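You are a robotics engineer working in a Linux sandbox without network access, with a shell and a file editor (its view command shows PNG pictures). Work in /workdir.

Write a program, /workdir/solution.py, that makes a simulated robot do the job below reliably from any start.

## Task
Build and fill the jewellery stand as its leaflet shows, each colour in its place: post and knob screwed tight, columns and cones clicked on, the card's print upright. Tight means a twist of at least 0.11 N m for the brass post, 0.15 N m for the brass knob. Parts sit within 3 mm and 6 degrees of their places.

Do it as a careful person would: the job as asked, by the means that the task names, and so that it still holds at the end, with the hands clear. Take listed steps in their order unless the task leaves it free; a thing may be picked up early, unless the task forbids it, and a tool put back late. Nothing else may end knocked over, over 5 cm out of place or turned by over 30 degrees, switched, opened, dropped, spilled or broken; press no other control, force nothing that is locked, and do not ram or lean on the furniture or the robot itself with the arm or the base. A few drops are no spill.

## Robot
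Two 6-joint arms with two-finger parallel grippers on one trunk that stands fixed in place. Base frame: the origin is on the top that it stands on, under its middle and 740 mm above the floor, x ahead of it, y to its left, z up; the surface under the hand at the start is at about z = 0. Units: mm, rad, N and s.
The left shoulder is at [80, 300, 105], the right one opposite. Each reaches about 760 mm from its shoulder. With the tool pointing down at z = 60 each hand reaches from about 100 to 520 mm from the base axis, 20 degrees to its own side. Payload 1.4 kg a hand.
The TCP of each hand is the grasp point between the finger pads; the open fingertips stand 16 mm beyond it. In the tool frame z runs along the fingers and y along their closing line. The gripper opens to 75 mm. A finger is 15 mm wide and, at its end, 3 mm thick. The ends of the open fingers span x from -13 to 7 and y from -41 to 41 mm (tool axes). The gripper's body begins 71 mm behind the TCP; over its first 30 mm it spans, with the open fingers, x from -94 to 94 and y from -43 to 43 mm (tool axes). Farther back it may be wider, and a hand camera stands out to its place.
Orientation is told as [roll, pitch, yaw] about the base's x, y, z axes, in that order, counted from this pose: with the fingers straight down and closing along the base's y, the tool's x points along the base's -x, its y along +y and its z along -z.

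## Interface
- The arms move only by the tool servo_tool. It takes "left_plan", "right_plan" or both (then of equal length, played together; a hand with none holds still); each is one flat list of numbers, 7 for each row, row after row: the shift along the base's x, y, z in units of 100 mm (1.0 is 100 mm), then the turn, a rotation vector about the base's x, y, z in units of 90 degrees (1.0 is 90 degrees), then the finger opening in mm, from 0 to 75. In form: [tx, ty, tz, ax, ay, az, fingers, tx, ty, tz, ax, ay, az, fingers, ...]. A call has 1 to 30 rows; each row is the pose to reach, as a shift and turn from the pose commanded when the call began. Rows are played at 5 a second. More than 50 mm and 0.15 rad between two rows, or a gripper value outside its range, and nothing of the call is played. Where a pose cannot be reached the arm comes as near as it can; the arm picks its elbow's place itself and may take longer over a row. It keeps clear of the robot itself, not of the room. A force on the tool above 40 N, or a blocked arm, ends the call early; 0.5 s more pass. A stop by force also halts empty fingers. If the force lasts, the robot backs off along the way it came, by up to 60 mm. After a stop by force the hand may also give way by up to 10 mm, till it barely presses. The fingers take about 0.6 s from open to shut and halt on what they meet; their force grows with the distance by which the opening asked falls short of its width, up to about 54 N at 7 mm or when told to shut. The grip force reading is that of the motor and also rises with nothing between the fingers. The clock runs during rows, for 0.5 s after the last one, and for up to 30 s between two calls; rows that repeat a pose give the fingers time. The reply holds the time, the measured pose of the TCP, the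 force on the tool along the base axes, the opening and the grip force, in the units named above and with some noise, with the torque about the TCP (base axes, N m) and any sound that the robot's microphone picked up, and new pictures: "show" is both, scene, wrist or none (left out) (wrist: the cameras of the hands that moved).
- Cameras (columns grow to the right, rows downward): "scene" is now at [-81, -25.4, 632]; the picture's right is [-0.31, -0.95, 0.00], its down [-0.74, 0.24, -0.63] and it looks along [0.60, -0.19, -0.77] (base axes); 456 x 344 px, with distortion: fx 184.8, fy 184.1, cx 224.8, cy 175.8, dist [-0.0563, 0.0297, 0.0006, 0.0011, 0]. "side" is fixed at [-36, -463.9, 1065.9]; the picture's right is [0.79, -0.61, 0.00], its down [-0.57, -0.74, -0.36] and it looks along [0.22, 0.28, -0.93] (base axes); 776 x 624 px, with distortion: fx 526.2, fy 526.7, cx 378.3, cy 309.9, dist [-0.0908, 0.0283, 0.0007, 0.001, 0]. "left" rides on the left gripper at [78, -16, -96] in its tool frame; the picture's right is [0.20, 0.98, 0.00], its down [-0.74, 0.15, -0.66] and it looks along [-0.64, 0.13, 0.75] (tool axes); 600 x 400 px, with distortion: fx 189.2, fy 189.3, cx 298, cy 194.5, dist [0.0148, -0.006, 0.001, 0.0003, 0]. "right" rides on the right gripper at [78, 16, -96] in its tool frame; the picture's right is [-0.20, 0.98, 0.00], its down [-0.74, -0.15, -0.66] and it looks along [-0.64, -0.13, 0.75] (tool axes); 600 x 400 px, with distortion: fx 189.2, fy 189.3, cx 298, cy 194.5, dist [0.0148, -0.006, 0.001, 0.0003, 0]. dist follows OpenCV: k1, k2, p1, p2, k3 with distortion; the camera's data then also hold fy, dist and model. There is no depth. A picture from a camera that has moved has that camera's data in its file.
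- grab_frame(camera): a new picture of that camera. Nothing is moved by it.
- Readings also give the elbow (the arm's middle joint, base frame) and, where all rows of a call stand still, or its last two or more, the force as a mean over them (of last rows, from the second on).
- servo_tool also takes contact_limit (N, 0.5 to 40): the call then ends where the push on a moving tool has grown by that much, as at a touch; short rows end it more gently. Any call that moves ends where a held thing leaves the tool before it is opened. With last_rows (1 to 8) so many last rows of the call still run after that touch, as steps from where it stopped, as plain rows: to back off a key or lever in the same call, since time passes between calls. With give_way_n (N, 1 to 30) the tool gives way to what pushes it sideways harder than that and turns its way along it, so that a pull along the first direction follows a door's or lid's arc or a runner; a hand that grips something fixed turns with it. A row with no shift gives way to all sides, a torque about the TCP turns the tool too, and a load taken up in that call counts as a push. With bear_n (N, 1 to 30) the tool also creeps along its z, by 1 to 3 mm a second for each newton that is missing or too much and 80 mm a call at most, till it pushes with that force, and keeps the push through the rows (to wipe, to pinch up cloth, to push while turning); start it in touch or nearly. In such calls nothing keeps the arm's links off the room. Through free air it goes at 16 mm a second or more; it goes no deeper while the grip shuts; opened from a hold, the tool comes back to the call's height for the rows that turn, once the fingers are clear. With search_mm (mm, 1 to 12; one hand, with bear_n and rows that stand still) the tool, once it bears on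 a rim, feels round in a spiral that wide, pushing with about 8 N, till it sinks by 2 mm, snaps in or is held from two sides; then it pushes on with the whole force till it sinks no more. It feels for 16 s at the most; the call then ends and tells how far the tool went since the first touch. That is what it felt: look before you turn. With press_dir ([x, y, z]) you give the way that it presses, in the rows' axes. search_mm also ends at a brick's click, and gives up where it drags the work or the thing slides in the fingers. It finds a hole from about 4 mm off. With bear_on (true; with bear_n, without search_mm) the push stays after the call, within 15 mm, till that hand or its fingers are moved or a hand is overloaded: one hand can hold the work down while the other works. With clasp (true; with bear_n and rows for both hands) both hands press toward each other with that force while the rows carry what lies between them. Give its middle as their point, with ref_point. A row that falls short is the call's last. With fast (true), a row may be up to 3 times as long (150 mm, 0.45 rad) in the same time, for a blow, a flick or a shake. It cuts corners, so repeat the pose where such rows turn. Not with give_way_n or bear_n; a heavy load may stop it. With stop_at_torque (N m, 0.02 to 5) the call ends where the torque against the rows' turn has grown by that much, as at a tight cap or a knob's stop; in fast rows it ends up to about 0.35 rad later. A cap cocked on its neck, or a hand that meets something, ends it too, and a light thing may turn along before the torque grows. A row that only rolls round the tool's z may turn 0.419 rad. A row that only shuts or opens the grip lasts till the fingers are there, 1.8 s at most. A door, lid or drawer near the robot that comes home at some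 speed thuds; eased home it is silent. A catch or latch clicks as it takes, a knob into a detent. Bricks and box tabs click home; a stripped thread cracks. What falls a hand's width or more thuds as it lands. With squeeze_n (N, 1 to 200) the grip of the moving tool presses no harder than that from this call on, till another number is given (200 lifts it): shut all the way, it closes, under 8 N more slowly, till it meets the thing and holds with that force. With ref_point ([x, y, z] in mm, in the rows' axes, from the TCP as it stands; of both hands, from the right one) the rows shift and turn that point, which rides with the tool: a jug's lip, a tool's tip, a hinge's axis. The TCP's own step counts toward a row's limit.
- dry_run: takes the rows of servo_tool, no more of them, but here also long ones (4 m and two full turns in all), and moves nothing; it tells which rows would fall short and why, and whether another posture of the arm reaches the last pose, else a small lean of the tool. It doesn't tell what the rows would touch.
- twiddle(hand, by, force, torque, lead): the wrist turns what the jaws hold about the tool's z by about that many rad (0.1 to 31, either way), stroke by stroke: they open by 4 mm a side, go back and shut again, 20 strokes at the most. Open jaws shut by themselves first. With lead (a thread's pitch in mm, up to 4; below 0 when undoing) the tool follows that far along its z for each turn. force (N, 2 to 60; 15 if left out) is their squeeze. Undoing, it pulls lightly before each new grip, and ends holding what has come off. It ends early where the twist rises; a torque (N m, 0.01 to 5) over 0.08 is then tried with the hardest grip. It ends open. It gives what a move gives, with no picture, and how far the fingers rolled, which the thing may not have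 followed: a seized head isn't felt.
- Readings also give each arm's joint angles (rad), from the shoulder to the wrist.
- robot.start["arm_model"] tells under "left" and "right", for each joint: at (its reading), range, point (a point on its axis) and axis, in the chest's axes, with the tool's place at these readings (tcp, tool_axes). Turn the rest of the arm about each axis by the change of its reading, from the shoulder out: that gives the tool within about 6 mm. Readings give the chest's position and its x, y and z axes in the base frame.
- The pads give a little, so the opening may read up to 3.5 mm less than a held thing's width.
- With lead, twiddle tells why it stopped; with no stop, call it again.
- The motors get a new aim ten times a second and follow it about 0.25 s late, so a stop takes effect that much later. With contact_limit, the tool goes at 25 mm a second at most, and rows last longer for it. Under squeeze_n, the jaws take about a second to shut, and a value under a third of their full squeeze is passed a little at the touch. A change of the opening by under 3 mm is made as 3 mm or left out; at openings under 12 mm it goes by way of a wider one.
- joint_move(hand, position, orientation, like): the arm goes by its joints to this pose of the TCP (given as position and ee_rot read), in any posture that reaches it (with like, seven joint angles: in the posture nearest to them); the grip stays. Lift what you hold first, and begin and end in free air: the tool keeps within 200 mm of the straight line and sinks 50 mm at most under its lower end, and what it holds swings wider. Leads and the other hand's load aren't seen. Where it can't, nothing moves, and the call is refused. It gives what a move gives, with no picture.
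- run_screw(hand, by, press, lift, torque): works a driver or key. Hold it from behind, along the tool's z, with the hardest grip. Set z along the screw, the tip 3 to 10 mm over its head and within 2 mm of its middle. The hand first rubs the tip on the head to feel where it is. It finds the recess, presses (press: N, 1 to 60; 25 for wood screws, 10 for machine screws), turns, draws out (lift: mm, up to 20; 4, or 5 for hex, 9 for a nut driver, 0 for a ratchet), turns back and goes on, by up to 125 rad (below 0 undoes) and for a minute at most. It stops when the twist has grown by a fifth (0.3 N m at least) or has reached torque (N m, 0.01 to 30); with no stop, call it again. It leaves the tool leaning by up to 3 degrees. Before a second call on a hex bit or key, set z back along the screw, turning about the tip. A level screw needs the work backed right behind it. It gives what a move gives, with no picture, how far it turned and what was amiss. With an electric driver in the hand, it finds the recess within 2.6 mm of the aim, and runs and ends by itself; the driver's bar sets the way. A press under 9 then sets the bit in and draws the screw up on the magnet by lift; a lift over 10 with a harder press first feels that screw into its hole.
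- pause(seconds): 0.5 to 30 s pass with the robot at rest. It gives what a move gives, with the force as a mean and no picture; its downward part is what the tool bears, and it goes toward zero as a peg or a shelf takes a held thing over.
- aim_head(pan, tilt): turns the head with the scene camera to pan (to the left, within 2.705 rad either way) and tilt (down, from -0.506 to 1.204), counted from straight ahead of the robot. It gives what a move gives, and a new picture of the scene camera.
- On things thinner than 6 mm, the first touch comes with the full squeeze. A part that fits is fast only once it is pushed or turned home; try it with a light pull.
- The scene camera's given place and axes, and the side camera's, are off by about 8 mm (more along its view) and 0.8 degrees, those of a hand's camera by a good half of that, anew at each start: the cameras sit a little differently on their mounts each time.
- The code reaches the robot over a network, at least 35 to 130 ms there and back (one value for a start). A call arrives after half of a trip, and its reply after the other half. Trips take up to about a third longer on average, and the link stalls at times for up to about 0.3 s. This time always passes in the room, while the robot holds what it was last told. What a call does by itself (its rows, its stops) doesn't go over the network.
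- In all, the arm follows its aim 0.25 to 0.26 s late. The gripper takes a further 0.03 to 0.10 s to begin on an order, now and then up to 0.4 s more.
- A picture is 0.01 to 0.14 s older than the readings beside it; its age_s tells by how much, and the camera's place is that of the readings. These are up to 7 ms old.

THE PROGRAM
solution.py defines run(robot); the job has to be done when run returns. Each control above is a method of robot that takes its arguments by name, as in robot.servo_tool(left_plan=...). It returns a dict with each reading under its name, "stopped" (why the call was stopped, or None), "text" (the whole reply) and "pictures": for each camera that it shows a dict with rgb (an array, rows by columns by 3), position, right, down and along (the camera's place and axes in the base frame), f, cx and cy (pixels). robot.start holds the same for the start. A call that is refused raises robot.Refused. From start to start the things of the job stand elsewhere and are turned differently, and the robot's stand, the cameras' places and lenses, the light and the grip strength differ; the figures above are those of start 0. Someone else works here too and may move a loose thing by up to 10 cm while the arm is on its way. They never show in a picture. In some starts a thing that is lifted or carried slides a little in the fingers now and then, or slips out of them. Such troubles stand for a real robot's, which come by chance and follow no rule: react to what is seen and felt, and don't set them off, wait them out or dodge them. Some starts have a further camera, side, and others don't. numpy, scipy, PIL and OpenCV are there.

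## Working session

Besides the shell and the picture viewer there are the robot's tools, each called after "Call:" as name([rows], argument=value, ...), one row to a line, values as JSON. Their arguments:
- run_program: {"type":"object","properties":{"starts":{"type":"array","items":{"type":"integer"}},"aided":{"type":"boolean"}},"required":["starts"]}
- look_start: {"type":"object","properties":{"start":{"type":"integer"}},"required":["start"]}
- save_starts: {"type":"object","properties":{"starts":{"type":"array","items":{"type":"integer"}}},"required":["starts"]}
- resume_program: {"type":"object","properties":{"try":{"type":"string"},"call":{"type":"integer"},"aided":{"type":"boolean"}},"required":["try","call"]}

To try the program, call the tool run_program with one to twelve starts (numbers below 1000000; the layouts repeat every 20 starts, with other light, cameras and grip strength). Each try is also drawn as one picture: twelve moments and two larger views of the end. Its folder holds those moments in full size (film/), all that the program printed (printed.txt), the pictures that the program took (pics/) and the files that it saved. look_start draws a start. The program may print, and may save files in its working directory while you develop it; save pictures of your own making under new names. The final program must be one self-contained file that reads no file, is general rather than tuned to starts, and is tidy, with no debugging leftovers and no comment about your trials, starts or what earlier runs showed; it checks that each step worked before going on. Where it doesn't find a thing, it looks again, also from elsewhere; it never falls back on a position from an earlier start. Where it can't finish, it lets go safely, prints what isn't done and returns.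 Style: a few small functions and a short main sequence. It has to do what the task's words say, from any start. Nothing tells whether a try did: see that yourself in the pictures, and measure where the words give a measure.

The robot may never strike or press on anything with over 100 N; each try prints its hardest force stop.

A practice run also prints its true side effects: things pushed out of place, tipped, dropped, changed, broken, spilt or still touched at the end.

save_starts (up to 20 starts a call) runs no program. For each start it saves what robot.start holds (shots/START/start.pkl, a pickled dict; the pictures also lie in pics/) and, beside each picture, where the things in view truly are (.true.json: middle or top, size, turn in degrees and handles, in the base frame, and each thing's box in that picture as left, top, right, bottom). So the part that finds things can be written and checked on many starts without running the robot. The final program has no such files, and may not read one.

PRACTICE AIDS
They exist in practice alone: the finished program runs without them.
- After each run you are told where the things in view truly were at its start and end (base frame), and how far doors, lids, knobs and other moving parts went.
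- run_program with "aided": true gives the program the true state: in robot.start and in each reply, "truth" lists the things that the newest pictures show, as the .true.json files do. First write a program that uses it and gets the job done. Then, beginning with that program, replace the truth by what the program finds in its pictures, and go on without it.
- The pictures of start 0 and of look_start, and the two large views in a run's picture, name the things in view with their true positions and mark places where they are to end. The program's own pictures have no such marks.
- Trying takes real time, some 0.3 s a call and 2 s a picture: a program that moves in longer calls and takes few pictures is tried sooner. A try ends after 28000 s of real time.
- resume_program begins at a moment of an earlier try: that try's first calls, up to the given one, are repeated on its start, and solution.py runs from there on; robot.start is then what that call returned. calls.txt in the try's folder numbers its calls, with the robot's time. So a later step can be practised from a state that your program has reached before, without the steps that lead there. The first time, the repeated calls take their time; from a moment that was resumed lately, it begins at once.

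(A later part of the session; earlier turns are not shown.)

```bash
cd /workdir; cat x10.py; sed -n 215,263p src/b_shapes.py; cat runs/023_start54/dbg.txt | cut -c1-220 | head -70
```

```text
import os, traceback
def run(robot):
    cell = Cell(robot); S = {s.piece.name: s for s in leaflet_steps()}
    try:
        persist(cell, Cell.survey, attempts=2)
        cones = [p for p in cell.loose if p.piece("cone")]
        near = min(cones, key=lambda p: np.linalg.norm(p.pose[0] - cell.right.foot))
        knob = next(p for p in cell.loose if p.piece("knob"))
        if np.linalg.norm(knob.pose[0] - near.pose[0]) < 170:
            persist(cell, pick, S["knob"], attempts=2)
            cell.fixtures.append(Thing("x", Lathe([(220, 0), (220, 1)]), None, near.pose[0])); persist(cell, set_aside, attempts=1); cell.fixtures.pop()
        cell.loose.remove(near); cell.loose.insert(0, near)
        persist(cell, fetch, S["cone"], attempts=3)
        say("GOT", "t%.0f" % cell.arm.reply["time"])
        persist(cell, set_aside, attempts=1)
    except Exception: say("CRASH", traceback.format_exc()[-900:])
    say("END", "t%.0f" % cell.arm.reply["time"], "cpu %.0f" % __import__("time").process_time())
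        return self.tilt > 0.25

    def doubt(self, sideways, upward, tilt, turn):
        """The covariance of its pose, if its middle may be shifted and it may be turned about that by so much."""
        lever = np.eye(6)
        lever[:3, 3:] = np.cross(EYE, self.pose[0] - self.middle).T
        return lever @ spread(sideways, sideways, upward, tilt, tilt, turn) @ lever.T

    def resting(self, tilt, floor):
        """This thing at a tilt on a floor of this height."""
        tilted = self.at((np.zeros(3), about(1, tilt)))
        return self.at(lifted(tilted.pose, floor - tilted.bottom))


class Part:
    """A loose thing, or several that stand together, and where it was last seen."""

    def __init__(self, *pieces, pose=None):
        self.pieces, self.pose, self.found = list(pieces), pose, pose is not None
        self.dropped, self.phantoms = False, []
        self.origin = None    # the pose from which it was last taken

    def piece(self, name):
        return next((piece for piece in self.pieces if piece.name == name), None)

    def things(self):
        return [piece.carried(self.pose) for piece in self.pieces] if self.pose else []

    def lose(self):
        self.found, self.dropped = False, self.dropped or bool(self.origin)
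        self.phantoms.append(self.pose[0])


def bare_base():
    """The pieces of the empty base, in its own frame."""
    pegs = [(BIG_PEG, p) for p in COLUMN_PLACES] + [(SMALL_PEG, p) for p in CONE_PLACES] + [(STUD, POST_PLACE)]
    return [Thing("slab", SLAB, "light"), Thing("slot", SLOT, "brass", CARD_PLACE)] + [
        Thing("peg", shape, "brass", place) for shape, place in pegs]


def kit():
    """The loose parts, the more telling ones first."""
    holder = Part(Thing("holder", BOARD, "wood"), Thing("post", POST, "brass", (0, 31, 8)),
                  Thing("card", CARD, "light", (0, -35, 8)))
    things = [Thing("column", COLUMN, "black")] * 2 + [Thing("dish", DISH, "mint")] + [Thing("cone", CONE, "black")] * 3
    things += [Thing(tint + " bangle", BANGLE, tint) for tint in ("red", "blue", "yellow", "green", "purple")]
    things += [Thing("white bangle", BANGLE, "light"), Thing("knob", KNOB, "brass"), Thing("gold ring", RING, "brass"),
               Thing("pink ring", RING, "pink"), Thing("teal ring", RING, "teal")]
    return [holder] + [Part(thing) for thing in things]
  reach 0 lack 0 [314.8 351.7 215. ] yaw 0.20 lean 0.50 top 215
  reach 0 lack 0 [ 214.3 -272.7  205.8] yaw 0.28 lean 0.30 top 206
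  reach 0 lack 0 [ 262.2 -220.8  166.2] yaw -0.62 lean 0.15 top 166
  reach 0 lack 0 [ 262.4 -183.5  141. ] yaw -1.12 lean 0.35 top 141
  reach 0 lack 0 [ 303.9 -246.8  143.4] yaw 0.28 lean 0.00 top 143
  reach 0 lack 0 [ 304.7 -311.   166. ] yaw 1.38 lean 0.35 top 166
  reach 0 lack 0 [ 299.9 -271.5  166.2] yaw 1.08 lean 0.15 top 166
  reach 0 lack 0 [ 134.  -413.2  161.2] yaw -0.87 lean 0.15 top 161
  reach 0 lack 0 [ 225.1 -555.2  223.7] yaw -0.94 lean 0.28 top 224
  reach 0 lack 0 [ 393.4 -461.   198.7] yaw -0.40 lean 0.28 top 199
  reach 0 lack 0 [267.  -71.6 223.7] yaw 0.89 lean 0.28 top 224
  gauge slab True 589 649 [ -6.6 -10.7  -3.5   7.3  33.8 -36.3]
  gauge slab True 536 564 [ 0.6  1.4  0.6 -5.  -7.1  3.2]
  gauge slab True 498 517 [ 0.9 -0.6  1.4  4.7 -4.7  0.6]
  gauge slab True 569 582 [-0.7  0.9 -0.2  3.3  5.9 -2.7]
  gauge slab True 463 486 [-1.2 -0.2 -0.5 -2.5  2.6 -2.8]
  gauge slab True 462 476 [ 0.3  0.5 -0.3  4.  -0.5  2.5]
  found holder [ 249.8 -648.9   -1.1] [(114, 0.75, 0, 0), (102, 0.78, 0, 3), (55, 0.69, 0, 2), (5, 0.56, 0, 146)]
  found column [ 454.  -426.8    0.4] [(96, 0.96, 0, 0), (88, 1.0, 0, 143), (87, 1.0, 0, 144), (82, 1.0, 0, 3), (76, 0.95, 0, 2), (72, 1.0, 1, 144)]
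  found column [ 481.8 -567.2    0. ] [(88, 1.0, 0, 0), (87, 1.0, 0, 1), (72, 1.0, 1, 1), (67, 1.0, 0, 4), (67, 1.0, 0, 2), (58, 1.0, 0, 1)]
  found dish [ 381.5 -548.7    0.3] [(93, 0.96, 0, 0), (72, 0.91, 0, 2), (37, 0.79, 0, 2), (37, 0.83, 0, 3), (32, 0.9, 0, 635), (18, 0.72, 0, 3)]
  found cone [ 203.7 -429.5    0. ] [(51, 0.99, 0, 0), (46, 0.96, 0, 112), (43, 0.96, 0, 101), (43, 0.96, 0, 112), (41, 0.96, 0, 2), (39, 0.96, 0, 103)]
  found cone [ 140.4 -337.6    0.2] [(46, 0.96, 0, 0), (43, 0.96, 0, 210), (43, 0.96, 0, 0), (39, 0.96, 0, 212), (38, 1.0, 0, 211), (38, 1.0, 0, 212)]
  found cone [ 285.  -489.5    0.4] [(43, 0.96, 0, 0), (39, 0.96, 0, 2), (38, 1.0, 0, 1), (38, 1.0, 0, 2), (29, 1.0, 0, 5), (28, 0.96, 0, 1)]
  found red bangle [474.9  -4.5  -3. ] [(80, 0.97, 0, 0), (62, 0.86, 0, 2), (57, 0.94, 0, 4), (43, 0.87, 0, 7), (28, 0.96, 0, 6)]
  found blue bangle [141.2 107.2   0.6] [(80, 0.89, 0, 0), (47, 0.91, 0, 6), (21, 0.88, 0, 8)]
  found yellow bangle [201.2 -16.2  -2.5] [(69, 0.87, 0, 0), (59, 0.87, 0, 3), (56, 0.73, 0, 3), (30, 0.8, 0, 4), (27, 0.83, 0, 7)]
  found green bangle [364.4  96.1  -0.4] [(90, 1.0, 0, 0), (50, 0.85, 0, 4), (46, 0.9, 0, 6), (43, 0.92, 0, 10)]
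  found purple bangle [349.1 -23.   -1.5] [(85, 0.91, 0, 0), (66, 0.94, 0, 3), (60, 0.95, 0, 5), (54, 0.95, 0, 2), (36, 0.96, 0, 3), (25, 0.6, 0, 2)]
  found white bangle [483.9 142.6   0.5] [(45, 0.85, 0, 0), (34, 0.85, 0, 5), (33, 0.8, 0, 7), (30, 0.82, 0, 5), (27, 0.83, 0, 6)]
  found knob [ 140.8 -517.6   -0.3] [(50, 1.0, 0, 0), (35, 1.0, 0, 3), (31, 0.99, 0, 2), (31, 0.98, 0, 4), (12, 0.85, 0, 269), (7, 0.58, 0, 637)]
  found gold ring [216.2 134.7   0.2] [(40, 1.0, 0, 0), (21, 0.91, 0, 7), (19, 1.0, 0, 8), (19, 1.0, 0, 6)]
  found pink ring [334.9 183.5  -0.6] [(16, 1.0, 0, 0), (14, 0.89, 0, 3)]
  found teal ring [267.3 198.5  -0.2] [(21, 0.83, 0, 0), (16, 0.92, 0, 9), (16, 0.92, 0, 7)]
  reach 0 lack 0 [ 200.5 -518.8  215. ] yaw -1.00 lean 0.50 top 213
  reach 0 lack 0 [250.9 139.3 226.3] yaw -0.77 lean 0.30 top 226
  reach 0 lack 0 [342.8 116.1 166.3] yaw -1.67 lean 0.30 top 166
  reach 0 lack 0 [232.4  54.8 191.3] yaw 0.13 lean 0.30 top 191
  reach 0 lack 0 [315.1  77.5 136.6] yaw -0.77 lean 0.15 top 137
  reach 0 lack 0 [172.5 160.9 166.6] yaw -0.98 lean 0.15 top 167
  reach 0 lack 0 [368.6 222.3 204.2] yaw -0.30 lean 0.28 top 204
  gauge red bangle True 243 245 [ -5.9  -7.4  -7.2  11.6  -9.2 -17.6]
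  gauge blue bangle False 0 0 [0. 0. 0. 0. 0. 0.]
  gauge yellow bangle True 234 289 [-5.6  0.2  1.1  0.8 -4.  -2. ]
  gauge green bangle True 257 285 [-3.1  1.9  0.9 14.1 15.9  3.3]
  gauge purple bangle True 245 263 [  1.3   1.4   0.5 -19.1  12.5   2. ]
  gauge white bangle True 220 263 [ -3.2  -3.3   1.3 -15.5 -17.2  -2.6]
  gauge red bangle True 212 237 [-0.2 -2.   1.5 -3.3 -0.5 -1.7]
  gauge blue bangle True 197 257 [-3.   0.3 -3.7 10.  -4.7 -0.4]
  gauge yellow bangle True 167 235 [ -2.6   1.2   0.8  27.9 -49.2  -2.3]
  gauge green bangle True 295 332 [-1.5  2.2  0.9 31.3  4.6  0.9]
  gauge purple bangle True 203 257 [ 2.2  2.3  0.7 11.8  4.3  1.4]
  gauge white bangle True 290 299 [-5.5 -2.   1.2  6.3 14.4  0.5]
  gauge red bangle True 98 99 [ 2.8  0.6 -1.1 13.5 20.4  1.3]
  gauge blue bangle True 59 69 [ -2.    4.2  -1.3 -41.5  -8.7  -3. ]
  gauge yellow bangle True 137 163 [-1.7  1.1  1.4 22.3 55.4 -3.5]
  gauge green bangle True 201 267 [  1.3   1.9  -2.2 -10.1  20.1   1.1]
  gauge purple bangle True 236 271 [ -0.7   0.4   3.4 -10.6  18.4   0. ]
  gauge white bangle True 178 241 [ -2.9  -3.1   2.6   9.1 -38.1  -1.8]
  gauge red bangle True 228 245 [ 1.2  1.7  1.1 -0.9  7.4  1.1]
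  gauge blue bangle False 0 0 [0. 0. 0. 0. 0. 0.]
  gauge yellow bangle True 146 187 [-0.9  2.5  1.6  7.8  1.6 -1.6]
  gauge green bangle True 281 336 [ 0.1  1.6 -1.   2.9 14.5  0.1]
  gauge purple bangle True 182 233 [  3.4  -0.6  -1.9 -14.4  -4.    1. ]
  gauge white bangle True 237 259 [-2.9 -1.6 -1.5  2.3 -6.3  0.1]
  gauge red bangle True 103 109 [ -1.   -4.3   2.1  19.1 -23.9  -3.5]
  gauge blue bangle True 285 334 [-1.9 -3.2  2.2 40.8  9.6  0.3]
  gauge yellow bangle True 108 131 [ -1.8  -5.1   3.2  -6.6 -10.2  -0.6]
  gauge green bangle True 99 106 [ -2.3  -2.1  -1.8 -23.   23.8  -1.1]
  gauge purple bangle True 204 231 [-1.   0.7  1.3 12.   1.7 -0.1]
```

```bash
cd /workdir; cat src/d_arm.py src/e_plan.py
```

```text
# ---------------------------------------------------------------- the arms

JOINT_RANGE = np.array([(-2.5, 2.5), (-1.536, 2.06), (0.035, 3.054), (-1.536, 1.536), (-1.536, 1.536), (-2.06, 2.06)])
STIFFNESS = vec(80, 80, 80, 10, 10, 10) * 1000    # of the joints, in N mm a rad
TOUCH, YIELD = 3.5, 1.0    # N that tell a touch from the joints' friction, and mm by which the readings go on at it
UPPER_ARM, FOREARM, FOREARM_ANGLE = 264.0, np.hypot(60, 245), np.arctan2(60, 245)
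WRIST, TCP = 74.0, vec(44, 0, 166.2)
FEET = {"left": vec(60, 300, 0), "right": vec(60, -300, 0)}
# An arm's errors: offset and play of each joint, sag of three joints, shift and turn of the tool.
ARM_ERRORS = np.r_[[0] * 6, -0.0027, 0, 0, -0.001, -0.0015, -0.003, [0] * 9]
ARM_DOUBT = np.r_[[0.025] * 6, 0.001, 0.0015, 0.0015, 0.002, 0.002, 0.004, 0.006, 0.006, 0.015, [1.5] * 3, [0.005] * 3]


def forward(q):
    """Pose of the TCP from the arm's foot, for one set of joint angles or an array of them."""
    q1, q2, q3, q4, q5, q6 = np.moveaxis(q, -1, 0)
    links = [(UPPER_ARM, q2), (FOREARM, q2 + q3 - FOREARM_ANGLE), (WRIST, q2 + q3 + q4)]
    out, up = 20 + sum(n * np.sin(a) for n, a in links), 105 + sum(n * np.cos(a) for n, a in links)
    R = about(2, q1) @ about(1, q2 + q3 + q4) @ about(0, q5) @ about(2, q6)
    return np.stack([out * np.cos(q1), out * np.sin(q1), up], -1) + R @ TCP, R


def backward(position, R):
    """Joint angles for a pose from the arm's foot, or for an array of poses; nan where it is too far."""
    x, y, z = np.moveaxis(position - R @ TCP, -1, 0)
    q1 = np.arctan2(y, x)
    M = about(2, -q1) @ R
    pitch = np.arctan2(M[..., 0, 2], M[..., 2, 2]) % (2 * np.pi)
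    out, up = np.hypot(x, y) - 20 - WRIST * np.sin(pitch), z - 105 - WRIST * np.cos(pitch)
    cosine = (out ** 2 + up ** 2 - UPPER_ARM ** 2 - FOREARM ** 2) / (2 * UPPER_ARM * FOREARM)
    bend = np.arccos(np.where(np.abs(cosine) < 1, cosine, np.nan))
    q2 = np.arctan2(out, up) - np.arctan2(FOREARM * np.sin(bend), UPPER_ARM + FOREARM * np.cos(bend))
    q3 = bend + FOREARM_ANGLE
    q5, q6 = -np.arcsin(np.clip(M[..., 1, 2], -1, 1)), np.arctan2(M[..., 1, 0], M[..., 1, 1])
    return np.stack([q1, q2, q3, pitch - q2 - q3, q5, q6], -1)


def leeway(q):
    """How far joint angles are from the nearest limit or a stretched elbow; below 0 where out of reach."""
    room = np.minimum(q - JOINT_RANGE[:, 0], JOINT_RANGE[:, 1] - q).min(-1)
    return np.nan_to_num(np.minimum(room, (q[..., 2] - FOREARM_ANGLE - 0.3) / 3), nan=-1)


def friction(q):
    """How far each joint stays behind its aim."""
    return vec(6.3, 7 + 0.03 * np.hypot(*forward(q)[0][:2]), 13.5, 11.5, 9.3, 10) / 1000


def joint_errors(q, sense, errors):
    """What is to be added to the readings q; sense tells which way each joint last moved."""
    elbow, forearm, hand = (np.sin(q[..., 1:n].sum(-1)) for n in (2, 3, 4))
    zero = 0 * elbow
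    sag = np.stack([zero, errors[12] * (elbow + forearm - 1), errors[13] * (forearm - 1), errors[14] * hand, zero, zero], -1)
    return errors[:6] + errors[6:12] * sense + sag


def spaced(aims, pace, count=None):
    """Aims along the way through these, at most pace mm and a small turn apart; or so many of them."""
    fine = np.vstack([aims[0]] + [np.linspace(a, b, 25)[1:] for a, b in zip(aims, aims[1:])])
    positions, axes = forward(fine)
    turns = np.linalg.norm(np.diff(axes, axis=0), axis=(1, 2)) / np.sqrt(2)
    length = np.cumsum(np.maximum(np.linalg.norm(np.diff(positions, axis=0), axis=1) / pace, turns / 0.125) + 1e-9)
    marks = np.linspace(0, length[-1], 1 + (count or 1 + int(length[-1])))[1:]
    return list(np.array([np.interp(marks, np.r_[0, length], joint) for joint in fine.T]).T)


class Arm:
    """One arm: where it truly is, and moves that allow for its errors and its friction."""

    def __init__(self, robot, side):
        self.robot, self.side, self.foot = robot, side, FEET[side]
        self.errors, self.opening, self.clicks = ARM_ERRORS, 75, 0
        self.held = self.gripped = None    # the thing in the tool frame: as last seen, and as it was taken
        self.origin = None    # the pose from which that was taken
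        self.stance, self.shunned = None, []    # the pose at which it works, and those that have led to trouble
        self.note(robot.start)
        self.aim, self.bias = self.q.copy(), np.zeros(6)
        self.mount = compose(inverse(self.read_pose), View(robot.start["pictures"][side]).pose)

    def note(self, reply):
        roll, pitch, yaw = reply[self.side + "_ee_rot"]
        R = about(2, yaw) @ about(1, pitch) @ about(0, roll) @ about(1, np.pi)
        self.read_pose = (np.array(reply[self.side + "_position"], float), R)
        self.q = backward(self.read_pose[0] - self.foot, R)
        self.width, self.reply = reply[self.side + "_grip_width"], reply
        self.clicks += "snap" in reply["text"]
        return reply

    @property
    def sense(self):
        return np.clip((self.aim - self.bias - self.q) / 0.008, -1, 1)

    def pose_at(self, q, sense=0.0, errors=None):
        """The tool's true pose at these readings."""
        errors = self.errors if errors is None else errors
        position, R = forward(q + joint_errors(q, sense, errors))
        return self.foot + position + R @ errors[15:18], R @ rot(errors[18:])

    @property
    def pose(self):
        return self.pose_at(self.q, self.sense)

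    @property
    def angles(self):
        """The readings without the joints' play."""
        return self.q + self.errors[6:12] * self.sense

    def joints_for(self, pose):
        """The angles at which the tool truly has this pose, or these poses."""
        R = pose[1] @ rot(self.errors[18:]).T
        q = backward(pose[0] - self.foot - R @ self.errors[15:18], R)
        return q - joint_errors(q, 0, self.errors)

    def plan(self, aims):
        steps = [difference(forward(aim), forward(self.aim)) for aim in aims]
        rows = [np.r_[step[:3] / 100, step[3:] / (np.pi / 2), self.opening] for step in steps]
        return {self.side + "_plan": np.concatenate(rows).tolist()}

    def can_go(self, corners, beyond):
        """Whether the robot finds this way, and then these readings, within reach and clear of itself."""
        aims = spaced([self.aim] + corners, 40, 30 - len(beyond)) + list(beyond)
        return not np.isnan(aims).any() and "short" not in self.robot.dry_run(**self.plan(aims))["text"]

    def send(self, aims, pace=40.0, rest=1, **options):
        """Plays these aims of the joints as rows, at pace mm a row at most."""
        rows = spaced([self.aim] + aims, pace) + [aims[-1]] * rest
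        while rows:
            now, rows = rows[:30], rows[30:]
            wanted = {key: value for key, value in options.items() if key != "show" or not rows}
            reply = self.note(self.robot.servo_tool(**self.plan(now), **wanted))
            self.aim = now[-1]
            if reply["stopped"] or "out of reach" in reply["text"]:
                say("  STOP", brief(reply, self.side)) #D
                self.forget_aim()
                if "torque" in str(reply["stopped"]):
                    break
                if reply["stopped"] or len(rows) > rest or np.abs(aims[-1] - self.q).max() > 0.08:
                    raise Trouble(reply["stopped"] or "the arm fell short")
                break
        return reply

    def forget_aim(self):
        """After the robot has changed the aim by itself, puts the aim where the arm is."""
        position, orientation, like = (self.reply[self.side + key] for key in ("_position", "_ee_rot", "_joint angles"))
        self.aim = self.q
        with contextlib.suppress(self.robot.Refused):
            self.note(self.robot.joint_move(hand=self.side, position=position, orientation=orientation, like=like))

    def follow(self, path, touch=False, **options):
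        """Goes through these readings, each joint's aim ahead by its friction; in free air it learns what is left."""
        aims, at, way = [self.aim], self.angles, np.zeros(6)
        start = np.array([self.aim, self.q]) #D
        for q in path:
            moves = np.abs(q - at) > 0.002
            way, at = np.where(moves, np.sign(q - at), way), np.where(moves, q, at)
            aims.append(np.where(moves, q + self.bias + way * (friction(q) - self.errors[6:12]), aims[-1]))
        reply = self.send(aims[1:], **options)
        pickle.dump((self.side, touch, self.aim is aims[-1], start, np.array(path[-2:]), way, at, aims[-1], self.q, self.angles, self.bias, options.get("pace", 40), self.held.name if self.held else ""), open("moves.pkl", "ab")) #D
        if not touch and self.aim is aims[-1]:
            self.bias = np.clip(self.bias + 0.6 * np.abs(way) * (at - self.angles), -0.03, 0.03)
        return reply

    def line(self, pose, step=8.0):
        """Readings along the straight way to a pose."""
        change = difference(pose, self.pose)
        count = 1 + int(max(np.linalg.norm(change[:3]) / step, np.linalg.norm(change[3:]) / 0.08))
        poses = [nudged(self.pose, change * k / count) for k in range(1, count + 1)]
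        path = self.joints_for(stacked(poses))
        if leeway(path).min() < -0.02:
            raise Trouble("a pose is out of reach")
        return path

    def slide(self, pose, **options):
        return self.follow(self.line(pose), **options)

    def miss(self, pose, point=(0, 0, 0)):
        """How far a point of the tool is from where it would be at this pose."""
        return apply(self.pose, point) - apply(pose, point)

    def settle(self, pose, point=(0, 0, 0), within=0.9):
        """Corrects the tool's place till a point of it is where it would be at this pose."""
        for i in range(5):
            if np.linalg.norm(self.miss(pose, point) * [1, 1, 0.5]) < within:
                break
            self.slide(pose)
        say("  settled", i, self.miss(pose, point), self.bias * 1000) #D

    def sink(self, pose, heights, point=(0, 0, 0), give=4.0):
        """Lowers a point of the tool through these heights above a pose, till it is held up by more than give mm.

        Returns the height at which it touches.
        """
        reached = np.inf
        for height in heights:
            self.slide(lifted(pose, height), pace=5, touch=True)
            before, reached = reached, self.miss(pose, point)[2]
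            say("    sink %.1f %.1f" % (height, reached), self.reply[self.side + "_force"]) #D
            if reached > max(before - 1, height + give) and self.reply[self.side + "_force"][2] > TOUCH:
                break
        return reached + YIELD

    def straining(self, q, point=(0, 0, 0), force=0.0, torque=0.0):
        """The aim that, at these readings, presses a point of the tool down (N) and twists it clockwise (N m)."""
        def work(change):
            moved = forward(q + change)
            return -force * apply(moved, point)[2] - 1000 * torque * difference(moved, forward(q))[5]

        return q + self.bias + slopes(work, 6) / STIFFNESS

    def exert(self, q, **load):
        return self.send([self.straining(q, **load)], pace=6, rest=3)

    def relax(self, **options):
        return self.send([self.q + self.bias], **options)

    def grip(self, opening, **options):
        self.opening = opening
        return self.send([self.aim], rest=3, **options)

    def balls(self, opening=None):
        """Balls (x, y, z, radius) that stand for the hand and what it holds, in the tool frame."""
        balls = [(x, y, -81, 10) for x in np.linspace(-84, -3, 5) for y in (-33, 0, 33)]
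        balls += [(x, y, -97, 20) for x in (-74, -44, -13) for y in (-23, 23)]
        balls += [(-44, 0, z, 38) for z in (-125, -165, -205)] + [(30, 0, -108, 16), (78, self.mount[0][1], -103, 25)]
        for z, count in ((14, 2), (5, 3), (-6, 4), (-18, 5), (-31, 5), (-44, 6), (-57, 6)):
            r = np.interp(-z, (-16, 15, 52), (2.5, 6.5, 22)) / 2
            y = (self.opening if opening is None else opening) / 2 + r
            balls += [(x, s * y, z, r) for x in np.linspace(7 - r, 1.1 * z - 25.6 + r, count) for s in (1, -1)]
        return np.array(balls, float)

    def view(self):
        """The hand camera's picture in the last reply, or a new one."""
        pictures = self.reply["pictures"] or self.robot.grab_frame(camera=self.side)["pictures"]
        view = View(pictures[self.side], compose(self.pose, self.mount))
        view.hide_hand(self.mount, self.width, 4)
        view.arm, view.q, view.sense = self, self.q, self.sense
        return view

    def camera_at(self, view, errors=None):
        return compose(self.pose_at(view.q, view.sense, errors), self.mount)

    def fit_mount(self, views):
        """Finds where the camera sits on the hand from how the open fingers show in these views."""
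        jaws, doubt = [Thing("jaws", Jaws(self.width), "dark")], spread(3, 3, 3, 0.005, 0.005, 0.005)
        bare = [View(view.picture, self.mount) for view in views]
        start = np.median([seek(view, jaws, ORIGIN, doubt, (3, 2, 1.5)) for view in bare], 0)
        fits = [Fit(view, jaws, ORIGIN, doubt, reaches=(3, 2, 2), start=start) for view in bare]
        change = np.average([fit.change for fit in fits], 0, [fit.share ** 4 + 1e-9 for fit in fits])
        self.mount = compose(inverse(nudged(ORIGIN, change)), self.mount)
        for view in views:
            view.hide_hand(self.mount, self.width, 4)


class Gauge:
    """A Kalman filter over the base's place and the errors of both arms, fed with the hand cameras' pictures."""

    def __init__(self, arms):
        self.arms, self.base = arms, None
        self.doubt = spread(0, 0, 0, *ARM_DOUBT, *ARM_DOUBT)

    def guess_base(self, pose):
        self.base, self.doubt[:3], self.doubt[:, :3] = pose, 0, 0
        self.doubt[:3, :3] = spread(15, 15, 0.03)

    def changed(self, change):
        base = nudged(self.base, vec(change[0], change[1], 0, 0, 0, change[2]))
        return base, {arm: arm.errors + part for arm, part in zip(self.arms, np.split(change[3:], 2))}

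    def measure(self, view, pieces, others=(), landmark=None):
        """Fits the base in a view, or else pieces that stand about at the pose landmark, and learns from it.

        Returns their pose as this view shows it, or None.
        """
        arm, pose = view.arm, landmark or self.base
        camera = view.pose = arm.camera_at(view)

        def apparent(change):
            base, errors = self.changed(change[6:])
            true = nudged(arm.camera_at(view, errors[arm]), change[:6])
            return difference(compose(compose(camera, inverse(true)), landmark or base), pose)

        self.doubt[:3, :3] += spread(0.3, 0.3, 0.0015)
        shake, H = np.split(slopes(apparent, 6 + len(self.doubt)), [6], axis=1)
        doubt = H @ self.doubt @ H.T + shake @ spread(0.7, 0.7, 0.7, 0.003, 0.003, 0.003) @ shake.T
        if landmark:
            doubt += spread(3, 3, 3, 0.05, 0.05, 0.05)
        fit = Fit(view, pieces, pose, doubt, others) if np.trace(doubt[:3, :3]) < 5 ** 2 else None
        if not fit or fit.share < 0.6:
            other = Fit(view, pieces, pose, doubt, others, start=seek(view, pieces, pose, doubt))
            fit = fit if fit and other.matched.sum() < 1.1 * fit.matched.sum() else other
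        say("  gauge", pieces[0].name, self.convincing(fit, doubt), fit.matched.sum(), fit.open.sum(), fit.change * SC) #D
        if not self.convincing(fit, doubt):
            keep("gauge", view, pieces=pieces, pose=pose, doubt=doubt, others=others) #D
            return None
        gain = self.doubt @ H.T @ np.linalg.inv(doubt)
        self.doubt = self.doubt - gain @ (doubt - fit.doubt) @ gain.T
        self.base, errors = self.changed(gain @ fit.change)
        for each in self.arms:
            each.errors = errors[each]
        view.pose = arm.camera_at(view)
        return compose(compose(view.pose, inverse(camera)), fit.pose)

    @staticmethod
    def convincing(fit, doubt):
        """Whether enough of the first piece and of the others match; an unlikely change has to match better."""
        if fit.matched[0] < 18 or (len(fit.matched) > 1 and fit.matched[1:].sum() < 25):
            return False
        surprise = fit.change @ np.linalg.solve(doubt, fit.change)
        return surprise < 60 and fit.share > (0.3 if surprise < 20 and np.trace(doubt[:3, :3]) < 5 ** 2 else 0.45)


# ---------------------------------------------------------------- ways through the air

def clearance(poses, balls, things, floor=0.0):
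    """For each pose, the least gap between the balls that it carries and the things or the table; 40 at most."""
    centres = poses[0][:, None] + balls[:, :3] @ poses[1].transpose(0, 2, 1)
    radii = np.broadcast_to(balls[:, 3], centres.shape[:2])
    gaps = np.minimum(centres[..., 2] - radii - floor, 40)
    for thing in things:
        size = np.hypot(thing.shape.radius, thing.shape.height / 2) + 40 + radii
        near = ((centres - thing.middle) ** 2).sum(-1) < size ** 2
        if near.any():
            gaps[near] = np.minimum(gaps[near], thing.distance(centres[near]) - radii[near])
    return gaps.min(1)


def raised(arm, pose, height):
    """Readings for the pose lifted to a height; it leans out and draws in as much as that takes."""
    out, radius = unit(level(pose[0] - arm.foot)), np.linalg.norm(level(pose[0] - arm.foot))
    options = sorted(itertools.product(np.arange(0, 1.2, 0.07), np.linspace(0, 1, 6)), key=sum)
    poses = [(arm.foot + out * max(radius + pull * (260 - radius), 190) + UP * max(pose[0][2], height),
              rot(-tilt * np.cross(UP, out)) @ pose[1]) for tilt, pull in options]
    q = arm.joints_for(stacked(poses))
    return q[np.argmax(np.minimum(leeway(q), 0.06))]


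def route(arm, goal, things, ceiling):
    """The corners of a low way to the goal that passes over the ceiling, and how much room it lacks among the things."""
    balls = np.vstack([arm.balls(), arm.held.balls]) if arm.held else arm.balls()
    best = None, np.inf
    for height in ceiling + balls[:, 2].max() + np.arange(0, 250, 40):
        corners = [raised(arm, pose, height) for pose in (arm.pose, goal) if pose[0][2] < height]
        corners = [arm.q] + corners + [arm.joints_for(goal)]
        if np.isnan(corners).any():
            continue
        poses = arm.pose_at(np.array([arm.q] + spaced(corners, 8)))
        gaps = clearance(poses, balls, things)
        gone = np.r_[0, np.cumsum(np.linalg.norm(np.diff(poses[0], axis=0), axis=1))]
        wanted = np.minimum(np.minimum(gaps[0] + 0.15 * gone, gaps[-1] + 0.15 * (gone[-1] - gone)), 25)
        lack = (wanted - gaps).max() + 1000 * (gaps.min() < 0.3 * min(gaps[0], gaps[-1]) - 2)
        if lack < best[1] - 2:
            best = corners[1:], lack
        if lack < 2:
            break
    return best


def viewpoints(arm, target, things, turn, lean, height):
    """Free tool poses with the target in clear view of the camera, those most like the one described first."""
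    options = np.array(list(itertools.product(np.arange(-4, 5) * 0.3, np.arange(-4, 5) * 0.13, np.arange(-3, 4) * 25)))
    options = options[np.argsort(((options / [0.6, 0.2, 50]) ** 2).sum(1))] + [turn, lean, height]
    yaws, leans, heights = options[:, 0] + np.arctan2(*(target - arm.foot)[1::-1]), options[:, 1], options[:, 2]
    back = (heights - target[2]) * np.tan(np.minimum(leans, 0.9) + 0.33)
    R = hand_axes(yaws, leans)
    positions = np.c_[target[0] - back * np.cos(yaws), target[1] - back * np.sin(yaws), heights] - R @ arm.mount[0]
    usable = leeway(arm.joints_for((positions, R))) > 0.06
    balls = np.vstack([arm.balls(), arm.held.balls]) if arm.held else arm.balls()
    return (pose for pose in zip(positions[usable], R[usable]) if clearance(stacked([pose]), balls, things)[0] > 25)


def stance_costs(arm, poses, rise, opening, things):
    """What speaks against each of these tool poses when it is come to from rise above; 100 rules it out."""
    poses = stacked(poses)
    low, high = (arm.joints_for(over(poses, height)) for height in (0, rise))
    room = np.minimum(leeway(low), leeway(high))
    gaps = np.min([clearance(over(poses, height), arm.balls(opening), things, -100)
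                   for height in np.linspace(0, rise, 4)], 0)
    failures = sum((np.linalg.norm(poses[0] - position, axis=1) < 30) & (np.linalg.norm(poses[1] - R, axis=(1, 2)) < 0.35)
                   for position, R in arm.shunned)
    return (0.5 * np.nan_to_num(low[:, 5]) ** 2 + 0.03 * np.maximum(18 - gaps, 0) ** 2 + 100 * (gaps < 1)
            + 30 * np.maximum(0.14 - room, 0) + 100 * (room < 0.04) + 4 * failures)


def ranked(poses, costs):
    return [poses[i] for i in np.argsort(costs) if costs[i] < 100]
```

```bash
cd /workdir; cat src/f_cell.py
```

```text
# ---------------------------------------------------------------- the workplace

TABLE = (vec(0, -800), vec(660, 360))
LOOKOUTS = [vec(x, y, 0) for y in (-630, -460, -280, -100, 60, 220) for x in (170, 340, 510)]
# Looks for calibration, as turn, lean and height of the camera.
ROUND_THE_BASE = [(0, 0.3, 300), (-0.9, 0.15, 250), (-1.4, 0.35, 230), (0, 0, 240), (1.4, 0.35, 230), (0.8, 0.15, 250)]
ROUND_THE_BANGLES = [(0, 0.3, 320), (-0.9, 0.3, 260), (0.9, 0.3, 260), (0, 0.15, 220)]


def surroundings():
    """The robot's own parts, and what lies beyond the table's sides."""
    things = [Thing("mast", Lathe([(45, 0), (45, 50), (25, 50), (25, 600)]), "black")]
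    for foot in FEET.values():
        things += [Thing("plate", Block(72, 200, 0, 4), None, foot), Thing("shoulder", Lathe([(42, 0), (42, 130)]), "black", foot)]
    return things + [Thing("room", Block(900, 100, 0, 600), None, (400, y, 0)) for y in (495, -930)]


class Cell:
    """What is known of the table: the base with what is built on it, the loose parts and the fixtures."""

    def __init__(self, robot):
        self.robot, self.left, self.right = robot, Arm(robot, "left"), Arm(robot, "right")
        self.built, self.loose, self.fixtures = bare_base(), kit(), surroundings()
        self.gauge, self.arm = Gauge([self.right, self.left]), self.left
        self.hover = 0.0    # the height from which the working hand has come down

    def things(self, without=None):
        stand = [piece.carried(self.gauge.base) for piece in self.built] if self.gauge.base else []
        return stand + [thing for part in self.loose if part is not without for thing in part.things()] + self.fixtures

    def part_at(self, piece):
        """The loose part that was last seen about the place of this piece of the stand, if any."""
        spot = apply(self.gauge.base, piece.pose[0])
        return next((part for part in self.loose if part.piece(piece.name) and part.pose
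                     and np.linalg.norm(level(part.pose[0] - spot)) < 15), None)

    def take(self, part, piece):
        part.pieces.remove(piece)
        if not part.pieces:
            self.loose.remove(part)

    def give_back(self, arm, dropped=False):
        """Counts the part that an arm held as loose again: where it stands, or about where it has fallen."""
        thing = arm.held.carried(arm.pose)
        dropped = dropped or bool(thing.tilt > 0.15)
        part = Part(thing.at(ORIGIN), pose=(level(thing.middle) if dropped else thing.pose[0], about(2, yaw_of(thing.pose[1]))))
        part.origin, part.dropped, part.found, arm.held = arm.origin, dropped, not dropped, None
        self.loose.insert(0, part)
        return part

    # ------------------------------------------------------------ moving

    def arm_for(self, spot):
        return self.left if spot[1] > 0 and np.linalg.norm(spot - self.right.foot) > 450 else self.right

    def use(self, arm):
        """Makes this arm the working one. The other, whose stops have reset both aims, goes out of its way."""
        if arm is not self.arm:
            self.park()
            arm.note(self.arm.reply)
            arm.forget_aim()
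        self.arm = arm

    def park(self):
        yaw = 0.2 if self.arm is self.left else -1.0
        self.reach([(self.arm.foot + about(2, yaw) @ vec(260, 0, 215), hand_axes(yaw, 0.5))])

    def way_to(self, stance, rise, force):
        """The corners of a way to rise above a tool pose, and what speaks against it; 100 rules it out.

        There has to be room to go down from there and to press with this force, if possible with some to spare.
        """
        arm = self.arm
        near = [thing.top for part in self.loose for thing in part.things()
                if min(np.linalg.norm(thing.pose[0] - pose[0]) for pose in (stance, arm.pose)) < 280]
        for ceiling in (max(near, default=0) + 12, 185):
            corners, lack = route(arm, over(stance, rise), self.things(), ceiling)
            for spare in (6, 0) if lack < 100 else ():
                inward = stance[0] - spare * unit(level(stance[0] - arm.foot)), stance[1]
                beyond = list(arm.joints_for(stacked([over(inward, rise), inward])))
                beyond += [arm.straining(beyond[-1], arm.held.pose[0], force)] if force else []
                if arm.can_go(corners, beyond):
                    return corners, max(lack, 0) + 3 * (6 - spare)
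        return None, 100

    def reach(self, stances, rise=0.0, force=0.0, **options):
        """Travels to rise above the first of these tool poses that is open to the robot, and returns that pose."""
        ways, self.hover = [], 0.0
        for stance in itertools.islice(stances, 300):
            ways.append((stance, *self.way_to(stance, rise, force)))
            if ways[-1][2] < 8 or sum(way[2] < 100 for way in ways) > 25:
                break
        stance, corners, cost = min(ways, key=lambda way: way[2] // 4, default=(None, None, 100))
        if cost >= 100:
            raise Trouble("the arm finds no way")
        say("  reach", [w[0] is stance for w in ways].index(True), "lack %.0f" % cost, stance[0], "yaw %.2f lean %.2f" % heading(stance[1]), "top %.0f" % forward(np.array(corners))[0][:, 2].max()) #D
        self.arm.follow(corners, **options)
        self.arm.stance, self.hover = stance, stance[0][2] + rise
        return stance

    def withdraw(self, **options):
        """Lifts the hand back to the height from which it came down, straight if it can."""
        arm, top = self.arm, over(self.arm.pose, max(self.hover - self.arm.pose[0][2], 0))
        straight = leeway(arm.joints_for(top)) > 0
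        arm.follow(arm.line(top) if straight else [raised(arm, arm.pose, self.hover)], pace=10, **options)

    def look(self, arm, spot, turn=0.0, lean=0.15, height=280.0):
        self.use(arm)
        self.reach(viewpoints(arm, spot, self.things(), turn, lean, height), show="wrist")
        return arm.view()

    # ------------------------------------------------------------ the base

    def guess_base(self):
        """Finds the base roughly with the head's camera, and returns that view."""
        view = View(self.robot.grab_frame(camera="scene")["pictures"]["scene"])
        poses = scan(view, self.built[0], *TABLE, np.radians(np.arange(-138, -41, 6)))
        fits = [Fit(view, self.built, pose, spread(10, 10, 1e-3, 1e-5, 1e-5, 0.08)) for pose in poses]
        if not fits:
            raise Trouble("the base is not in sight")
        self.gauge.guess_base(max(fits, key=lambda fit: fit.matched.sum()).pose)
        return view

    def find_leaflet(self, view):
        leaflet = Thing("leaflet", LEAFLET, "light", (0, 0, 137), about(2, -np.pi / 2) @ about(0, np.pi / 3))
        poses = scan(view, leaflet, vec(450, -500), vec(800, 100), np.radians([-9, -6, -3, 0, 3, 6, 9]), 2)
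        fits = [Fit(view, [leaflet.at(ORIGIN)], pose, spread(10, 10, 3, 0.01, 0.02, 0.05)) for pose in poses]
        self.fixtures += [leaflet.at(fit.pose) for fit in fits if fit.share > 0.6][:1]

    def sight_base(self, view, others=()):
        """The base's pose as the view shows it, judged by the pieces that have no play."""
        firm = [piece for piece in self.built if piece.shape not in (DISH, KNOB, BANGLE, RING, CARD)]
        cover = [piece.carried(self.gauge.base) for piece in self.built if piece not in firm]
        return self.gauge.measure(view, firm, cover + list(others))

    def check_base(self):
        """Makes sure of the base's place, and finds it anew if it has been moved."""
        for turn in (0, 0.7, -0.7):
            if self.sight_base(self.look(self.right, self.gauge.base[0], turn, 0.3, 320)):
                return
            self.park()
            self.guess_base()
        raise Trouble("the base is not in sight")

    # ------------------------------------------------------------ the loose parts

    def survey(self):
        """Calibrates the right arm on the base and the left one on the bangles, and finds the loose parts."""
        for arm in (self.right, self.left):
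            arm.follow([raised(arm, arm.pose, 200)])
        self.find_leaflet(self.guess_base())
        unseen = Thing("unseen parts", Block(640, 1160, 0, 90), None, (360, -200, 0))
        self.fixtures.append(unseen)
        try:
            views = [self.look(self.right, self.gauge.base[0], *angle) for angle in ROUND_THE_BASE]
            views += [self.look(self.right, vec(x, y, 0), height=320)
                      for x, y in ((170, -430), (300, -630), (480, -480), (320, 20))]
        finally:
            self.fixtures.remove(unseen)
        self.right.fit_mount(views)
        if sum(bool(self.sight_base(view)) for view in views[:len(ROUND_THE_BASE)]) < 4:
            raise Trouble("the right arm could not be calibrated")
        self.search(views)
        bangles = [part for part in self.loose if part.found and part.pieces[0].shape is BANGLE]
        views = [self.look(self.left, vec(320, 50, 0), *angle) for angle in ROUND_THE_BANGLES]
        views += [self.look(self.left, vec(x, y, 0), height=300) for x, y in ((180, 120), (450, 180))]
        self.left.fit_mount(views)
        for view, part in itertools.product(views, bangles):
            self.gauge.measure(view, part.pieces, self.things(part), part.pose)
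        self.search(views)

    def standing(self, view, part):
        """Fits of a part that stands on the table, at the places where the view seems to show it."""
        first = part.pieces[0]
        yaws = np.radians(np.arange(0, 360, 10)) if isinstance(first.shape, Block) else np.zeros(1)
        for (position, R), turn in itertools.product(scan(view, first, *TABLE, yaws[:18]), yaws[::18]):
            yield Fit(view, part.pieces, (position, about(2, turn) @ R), spread(4, 4, 1, 0.004, 0.004, 0.08), self.things(part))

    def tumbled(self, view, part):
        """Fits of a part where it was before, and where it may stand, lie or lean on the table or on the base."""
        piece, others, base = part.pieces[0], self.things(part), self.gauge.base[0][:2]
        slab, steady = self.built[0].carried(self.gauge.base), [0] + TILTS.get(piece.shape, [])
        for pose in filter(None, (part.origin, part.pose)):
            fit = locate(view, [piece], pose, piece.at(pose).doubt(4, 1.5, 0.03 * piece.at(pose).fallen + 0.004, 0.08), others)
            fit.weight = 1 if min(abs(piece.at(pose).tilt - tilt) for tilt in steady) < 0.15 else 0.85
            yield fit
        for tilt, floor in itertools.product(steady + ASLANT.get(piece.shape, []), (0, TOP)):
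            corners = (base - [110, 165], base + [110, 165]) if floor else TABLE
            yaws = np.linspace(0, 2 * np.pi, max(12, int(piece.shape.height / 3)) if 0 < tilt < 3 else 1, endpoint=False)
            for pose in scan(view, piece.resting(tilt, floor), *corners, yaws, 3):
                for slack in (0.03, 0.01) if tilt in steady else (0.2, 0.08):
                    fit = Fit(view, [piece], pose, piece.at(pose).doubt(4, 1.5, slack * bool(tilt) + 0.004, 0.15), others)
                    pose = lifted(fit.pose, floor - piece.at(fit.pose).bottom)
                fit.weight = 1 if tilt in steady else 0.85
                if not floor or slab.distance(level(piece.at(pose).middle) + UP * TOP) < 3:
                    yield fit

    def credible(self, view, part, fit):
        """Whether a fit shows enough of a part, at a place where there is room for it and it was not sought in vain."""
        thing, others = part.pieces[0].at(fit.pose), self.things(part)
        if fit.share < 0.55 or sum(np.linalg.norm(fit.pose[0] - phantom) < 20 for phantom in part.phantoms) > 1:
            return False
        if (np.clip(thing.middle[:2], *TABLE) != thing.middle[:2]).any():
            return False
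        room = min(other.distance(level(thing.middle) + UP * (thing.bottom + 4)) for other in others if other.tint)
        return room > (1 if part.dropped else min(thing.shape.radius, 35) - 8) and share_in_view(view, thing, others) > 0.4

    def evidence(self, views, part, fit):
        """What speaks for a fit. A part that was dropped has to fit all the views."""
        if not part.dropped:
            return fit.evidence
        doubt = part.pieces[0].at(fit.pose).doubt(2, 1, 0.03, 0.06)
        return fit.weight * sum(Fit(view, part.pieces, fit.pose, doubt, self.things(part)).evidence for view in views)

    def search(self, views, parts=None):
        """Looks in these views for these parts, or for all whose place is unknown."""
        for view in views:
            view.pose = view.arm.camera_at(view)
            keep("search", view, things=self.things()) #D
        for part in parts or [part for part in self.loose if not part.found]:
            sightings = self.tumbled if part.dropped else self.standing
            fits = [fit for view in views for fit in sightings(view, part) if self.credible(view, part, fit)]
            scores = [self.evidence(views, part, fit) for fit in fits]
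            part.found = max(scores, default=0) > 0.5 * np.sqrt(part.pieces[0].shape.radius * part.pieces[0].shape.height)
            if part.found:
                part.pose = fits[np.argmax(scores)].pose
                say("  found", part.pieces[0].name, part.pose[0], [(round(e), round(f.share, 2), round(np.degrees(part.pieces[0].at(f.pose).tilt)), round(np.linalg.norm(f.pose[0] - part.pose[0]))) for e, f in sorted(zip(scores, fits), key=lambda f: -f[0])[:6]]) #D

    def sight(self, view, part, doubt, upward):
        """Corrects a part's pose, known within so many mm sideways and upward, from a view; tells whether it was there."""
        thing = part.things()[0]
        tilt, turn = (0.04, 0.08) if thing.fallen else (0.004, doubt / 200)
        fit = locate(view, part.pieces, part.pose, thing.doubt(doubt, upward, tilt, turn), self.things(part))
        if doubt < 10 or fit.share < 0.4: say("  sight", part.pieces[0].name, fit.matched, fit.open, fit.change * SC) #D
        if doubt < 10 or fit.share < 0.4: keep("sight", view, pieces=part.pieces, pose=part.pose, doubt=doubt, others=self.things(part)) #D
        if fit.share < 0.4:
            part.lose()
        else:
            part.pose = fit.pose
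        return part.found

    def review(self, view):
        """Brings the loose parts up to date from a view."""
        for part in self.loose:
            if part.found and np.linalg.norm(part.pose[0] - view.pose[0]) < 430:
                if share_in_view(view, part.things()[0], self.things(part)) > 0.6:
                    self.sight(view, part, 10, 1.5)
        if not all(part.found for part in self.loose):
            self.search([view])

    def confirm(self, part, name):
        """Looks at a part where it was seen, from two sides if it was dropped; tells whether it is there."""
        spot = part.piece(name).carried(part.pose).middle
        arm, foot = self.arm_for(spot), part.piece(name).carried(part.pose).pose[0]
        if part.dropped:
            height = 160 + part.pieces[0].shape.height
            self.search([self.look(arm, spot, turn, height=height) for turn in (0.7, -0.7)], [part])
            part.phantoms += [part.pose[0]] * (not part.found)
        else:
            self.review(self.look(arm, foot, 0.8 * (len(part.phantoms) % 2)))
        return part.found and np.linalg.norm(part.piece(name).carried(part.pose).middle - spot) < 25

    def find(self, name):
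        """A loose part with a piece of this name, just seen by the arm that is to take it."""
        parts = [part for part in self.loose if part.piece(name)]
        parts = [part for part in parts if part.dropped] or parts
        last = next((part.pose for part in parts if part.pose), self.arm.pose)[0]
        spots = [level(part.origin[0]) for part in parts if part.dropped and part.origin] + [level(last)]
        spots += sorted(LOOKOUTS, key=lambda spot: np.linalg.norm(spot - last))
        for turn, lookout in itertools.product((0, 0.8), spots):
            if not any(part.found for part in parts):
                self.review(self.look(self.arm_for(lookout), lookout, turn))
            for _ in range(3):
                part = next((part for part in parts if part.found), None)
                if part and self.confirm(part, name):
                    return part
        for part in parts:
            part.phantoms.clear()
            part.dropped = len(part.pieces) == 1
        raise Trouble(f"the {name} is not to be found")
```

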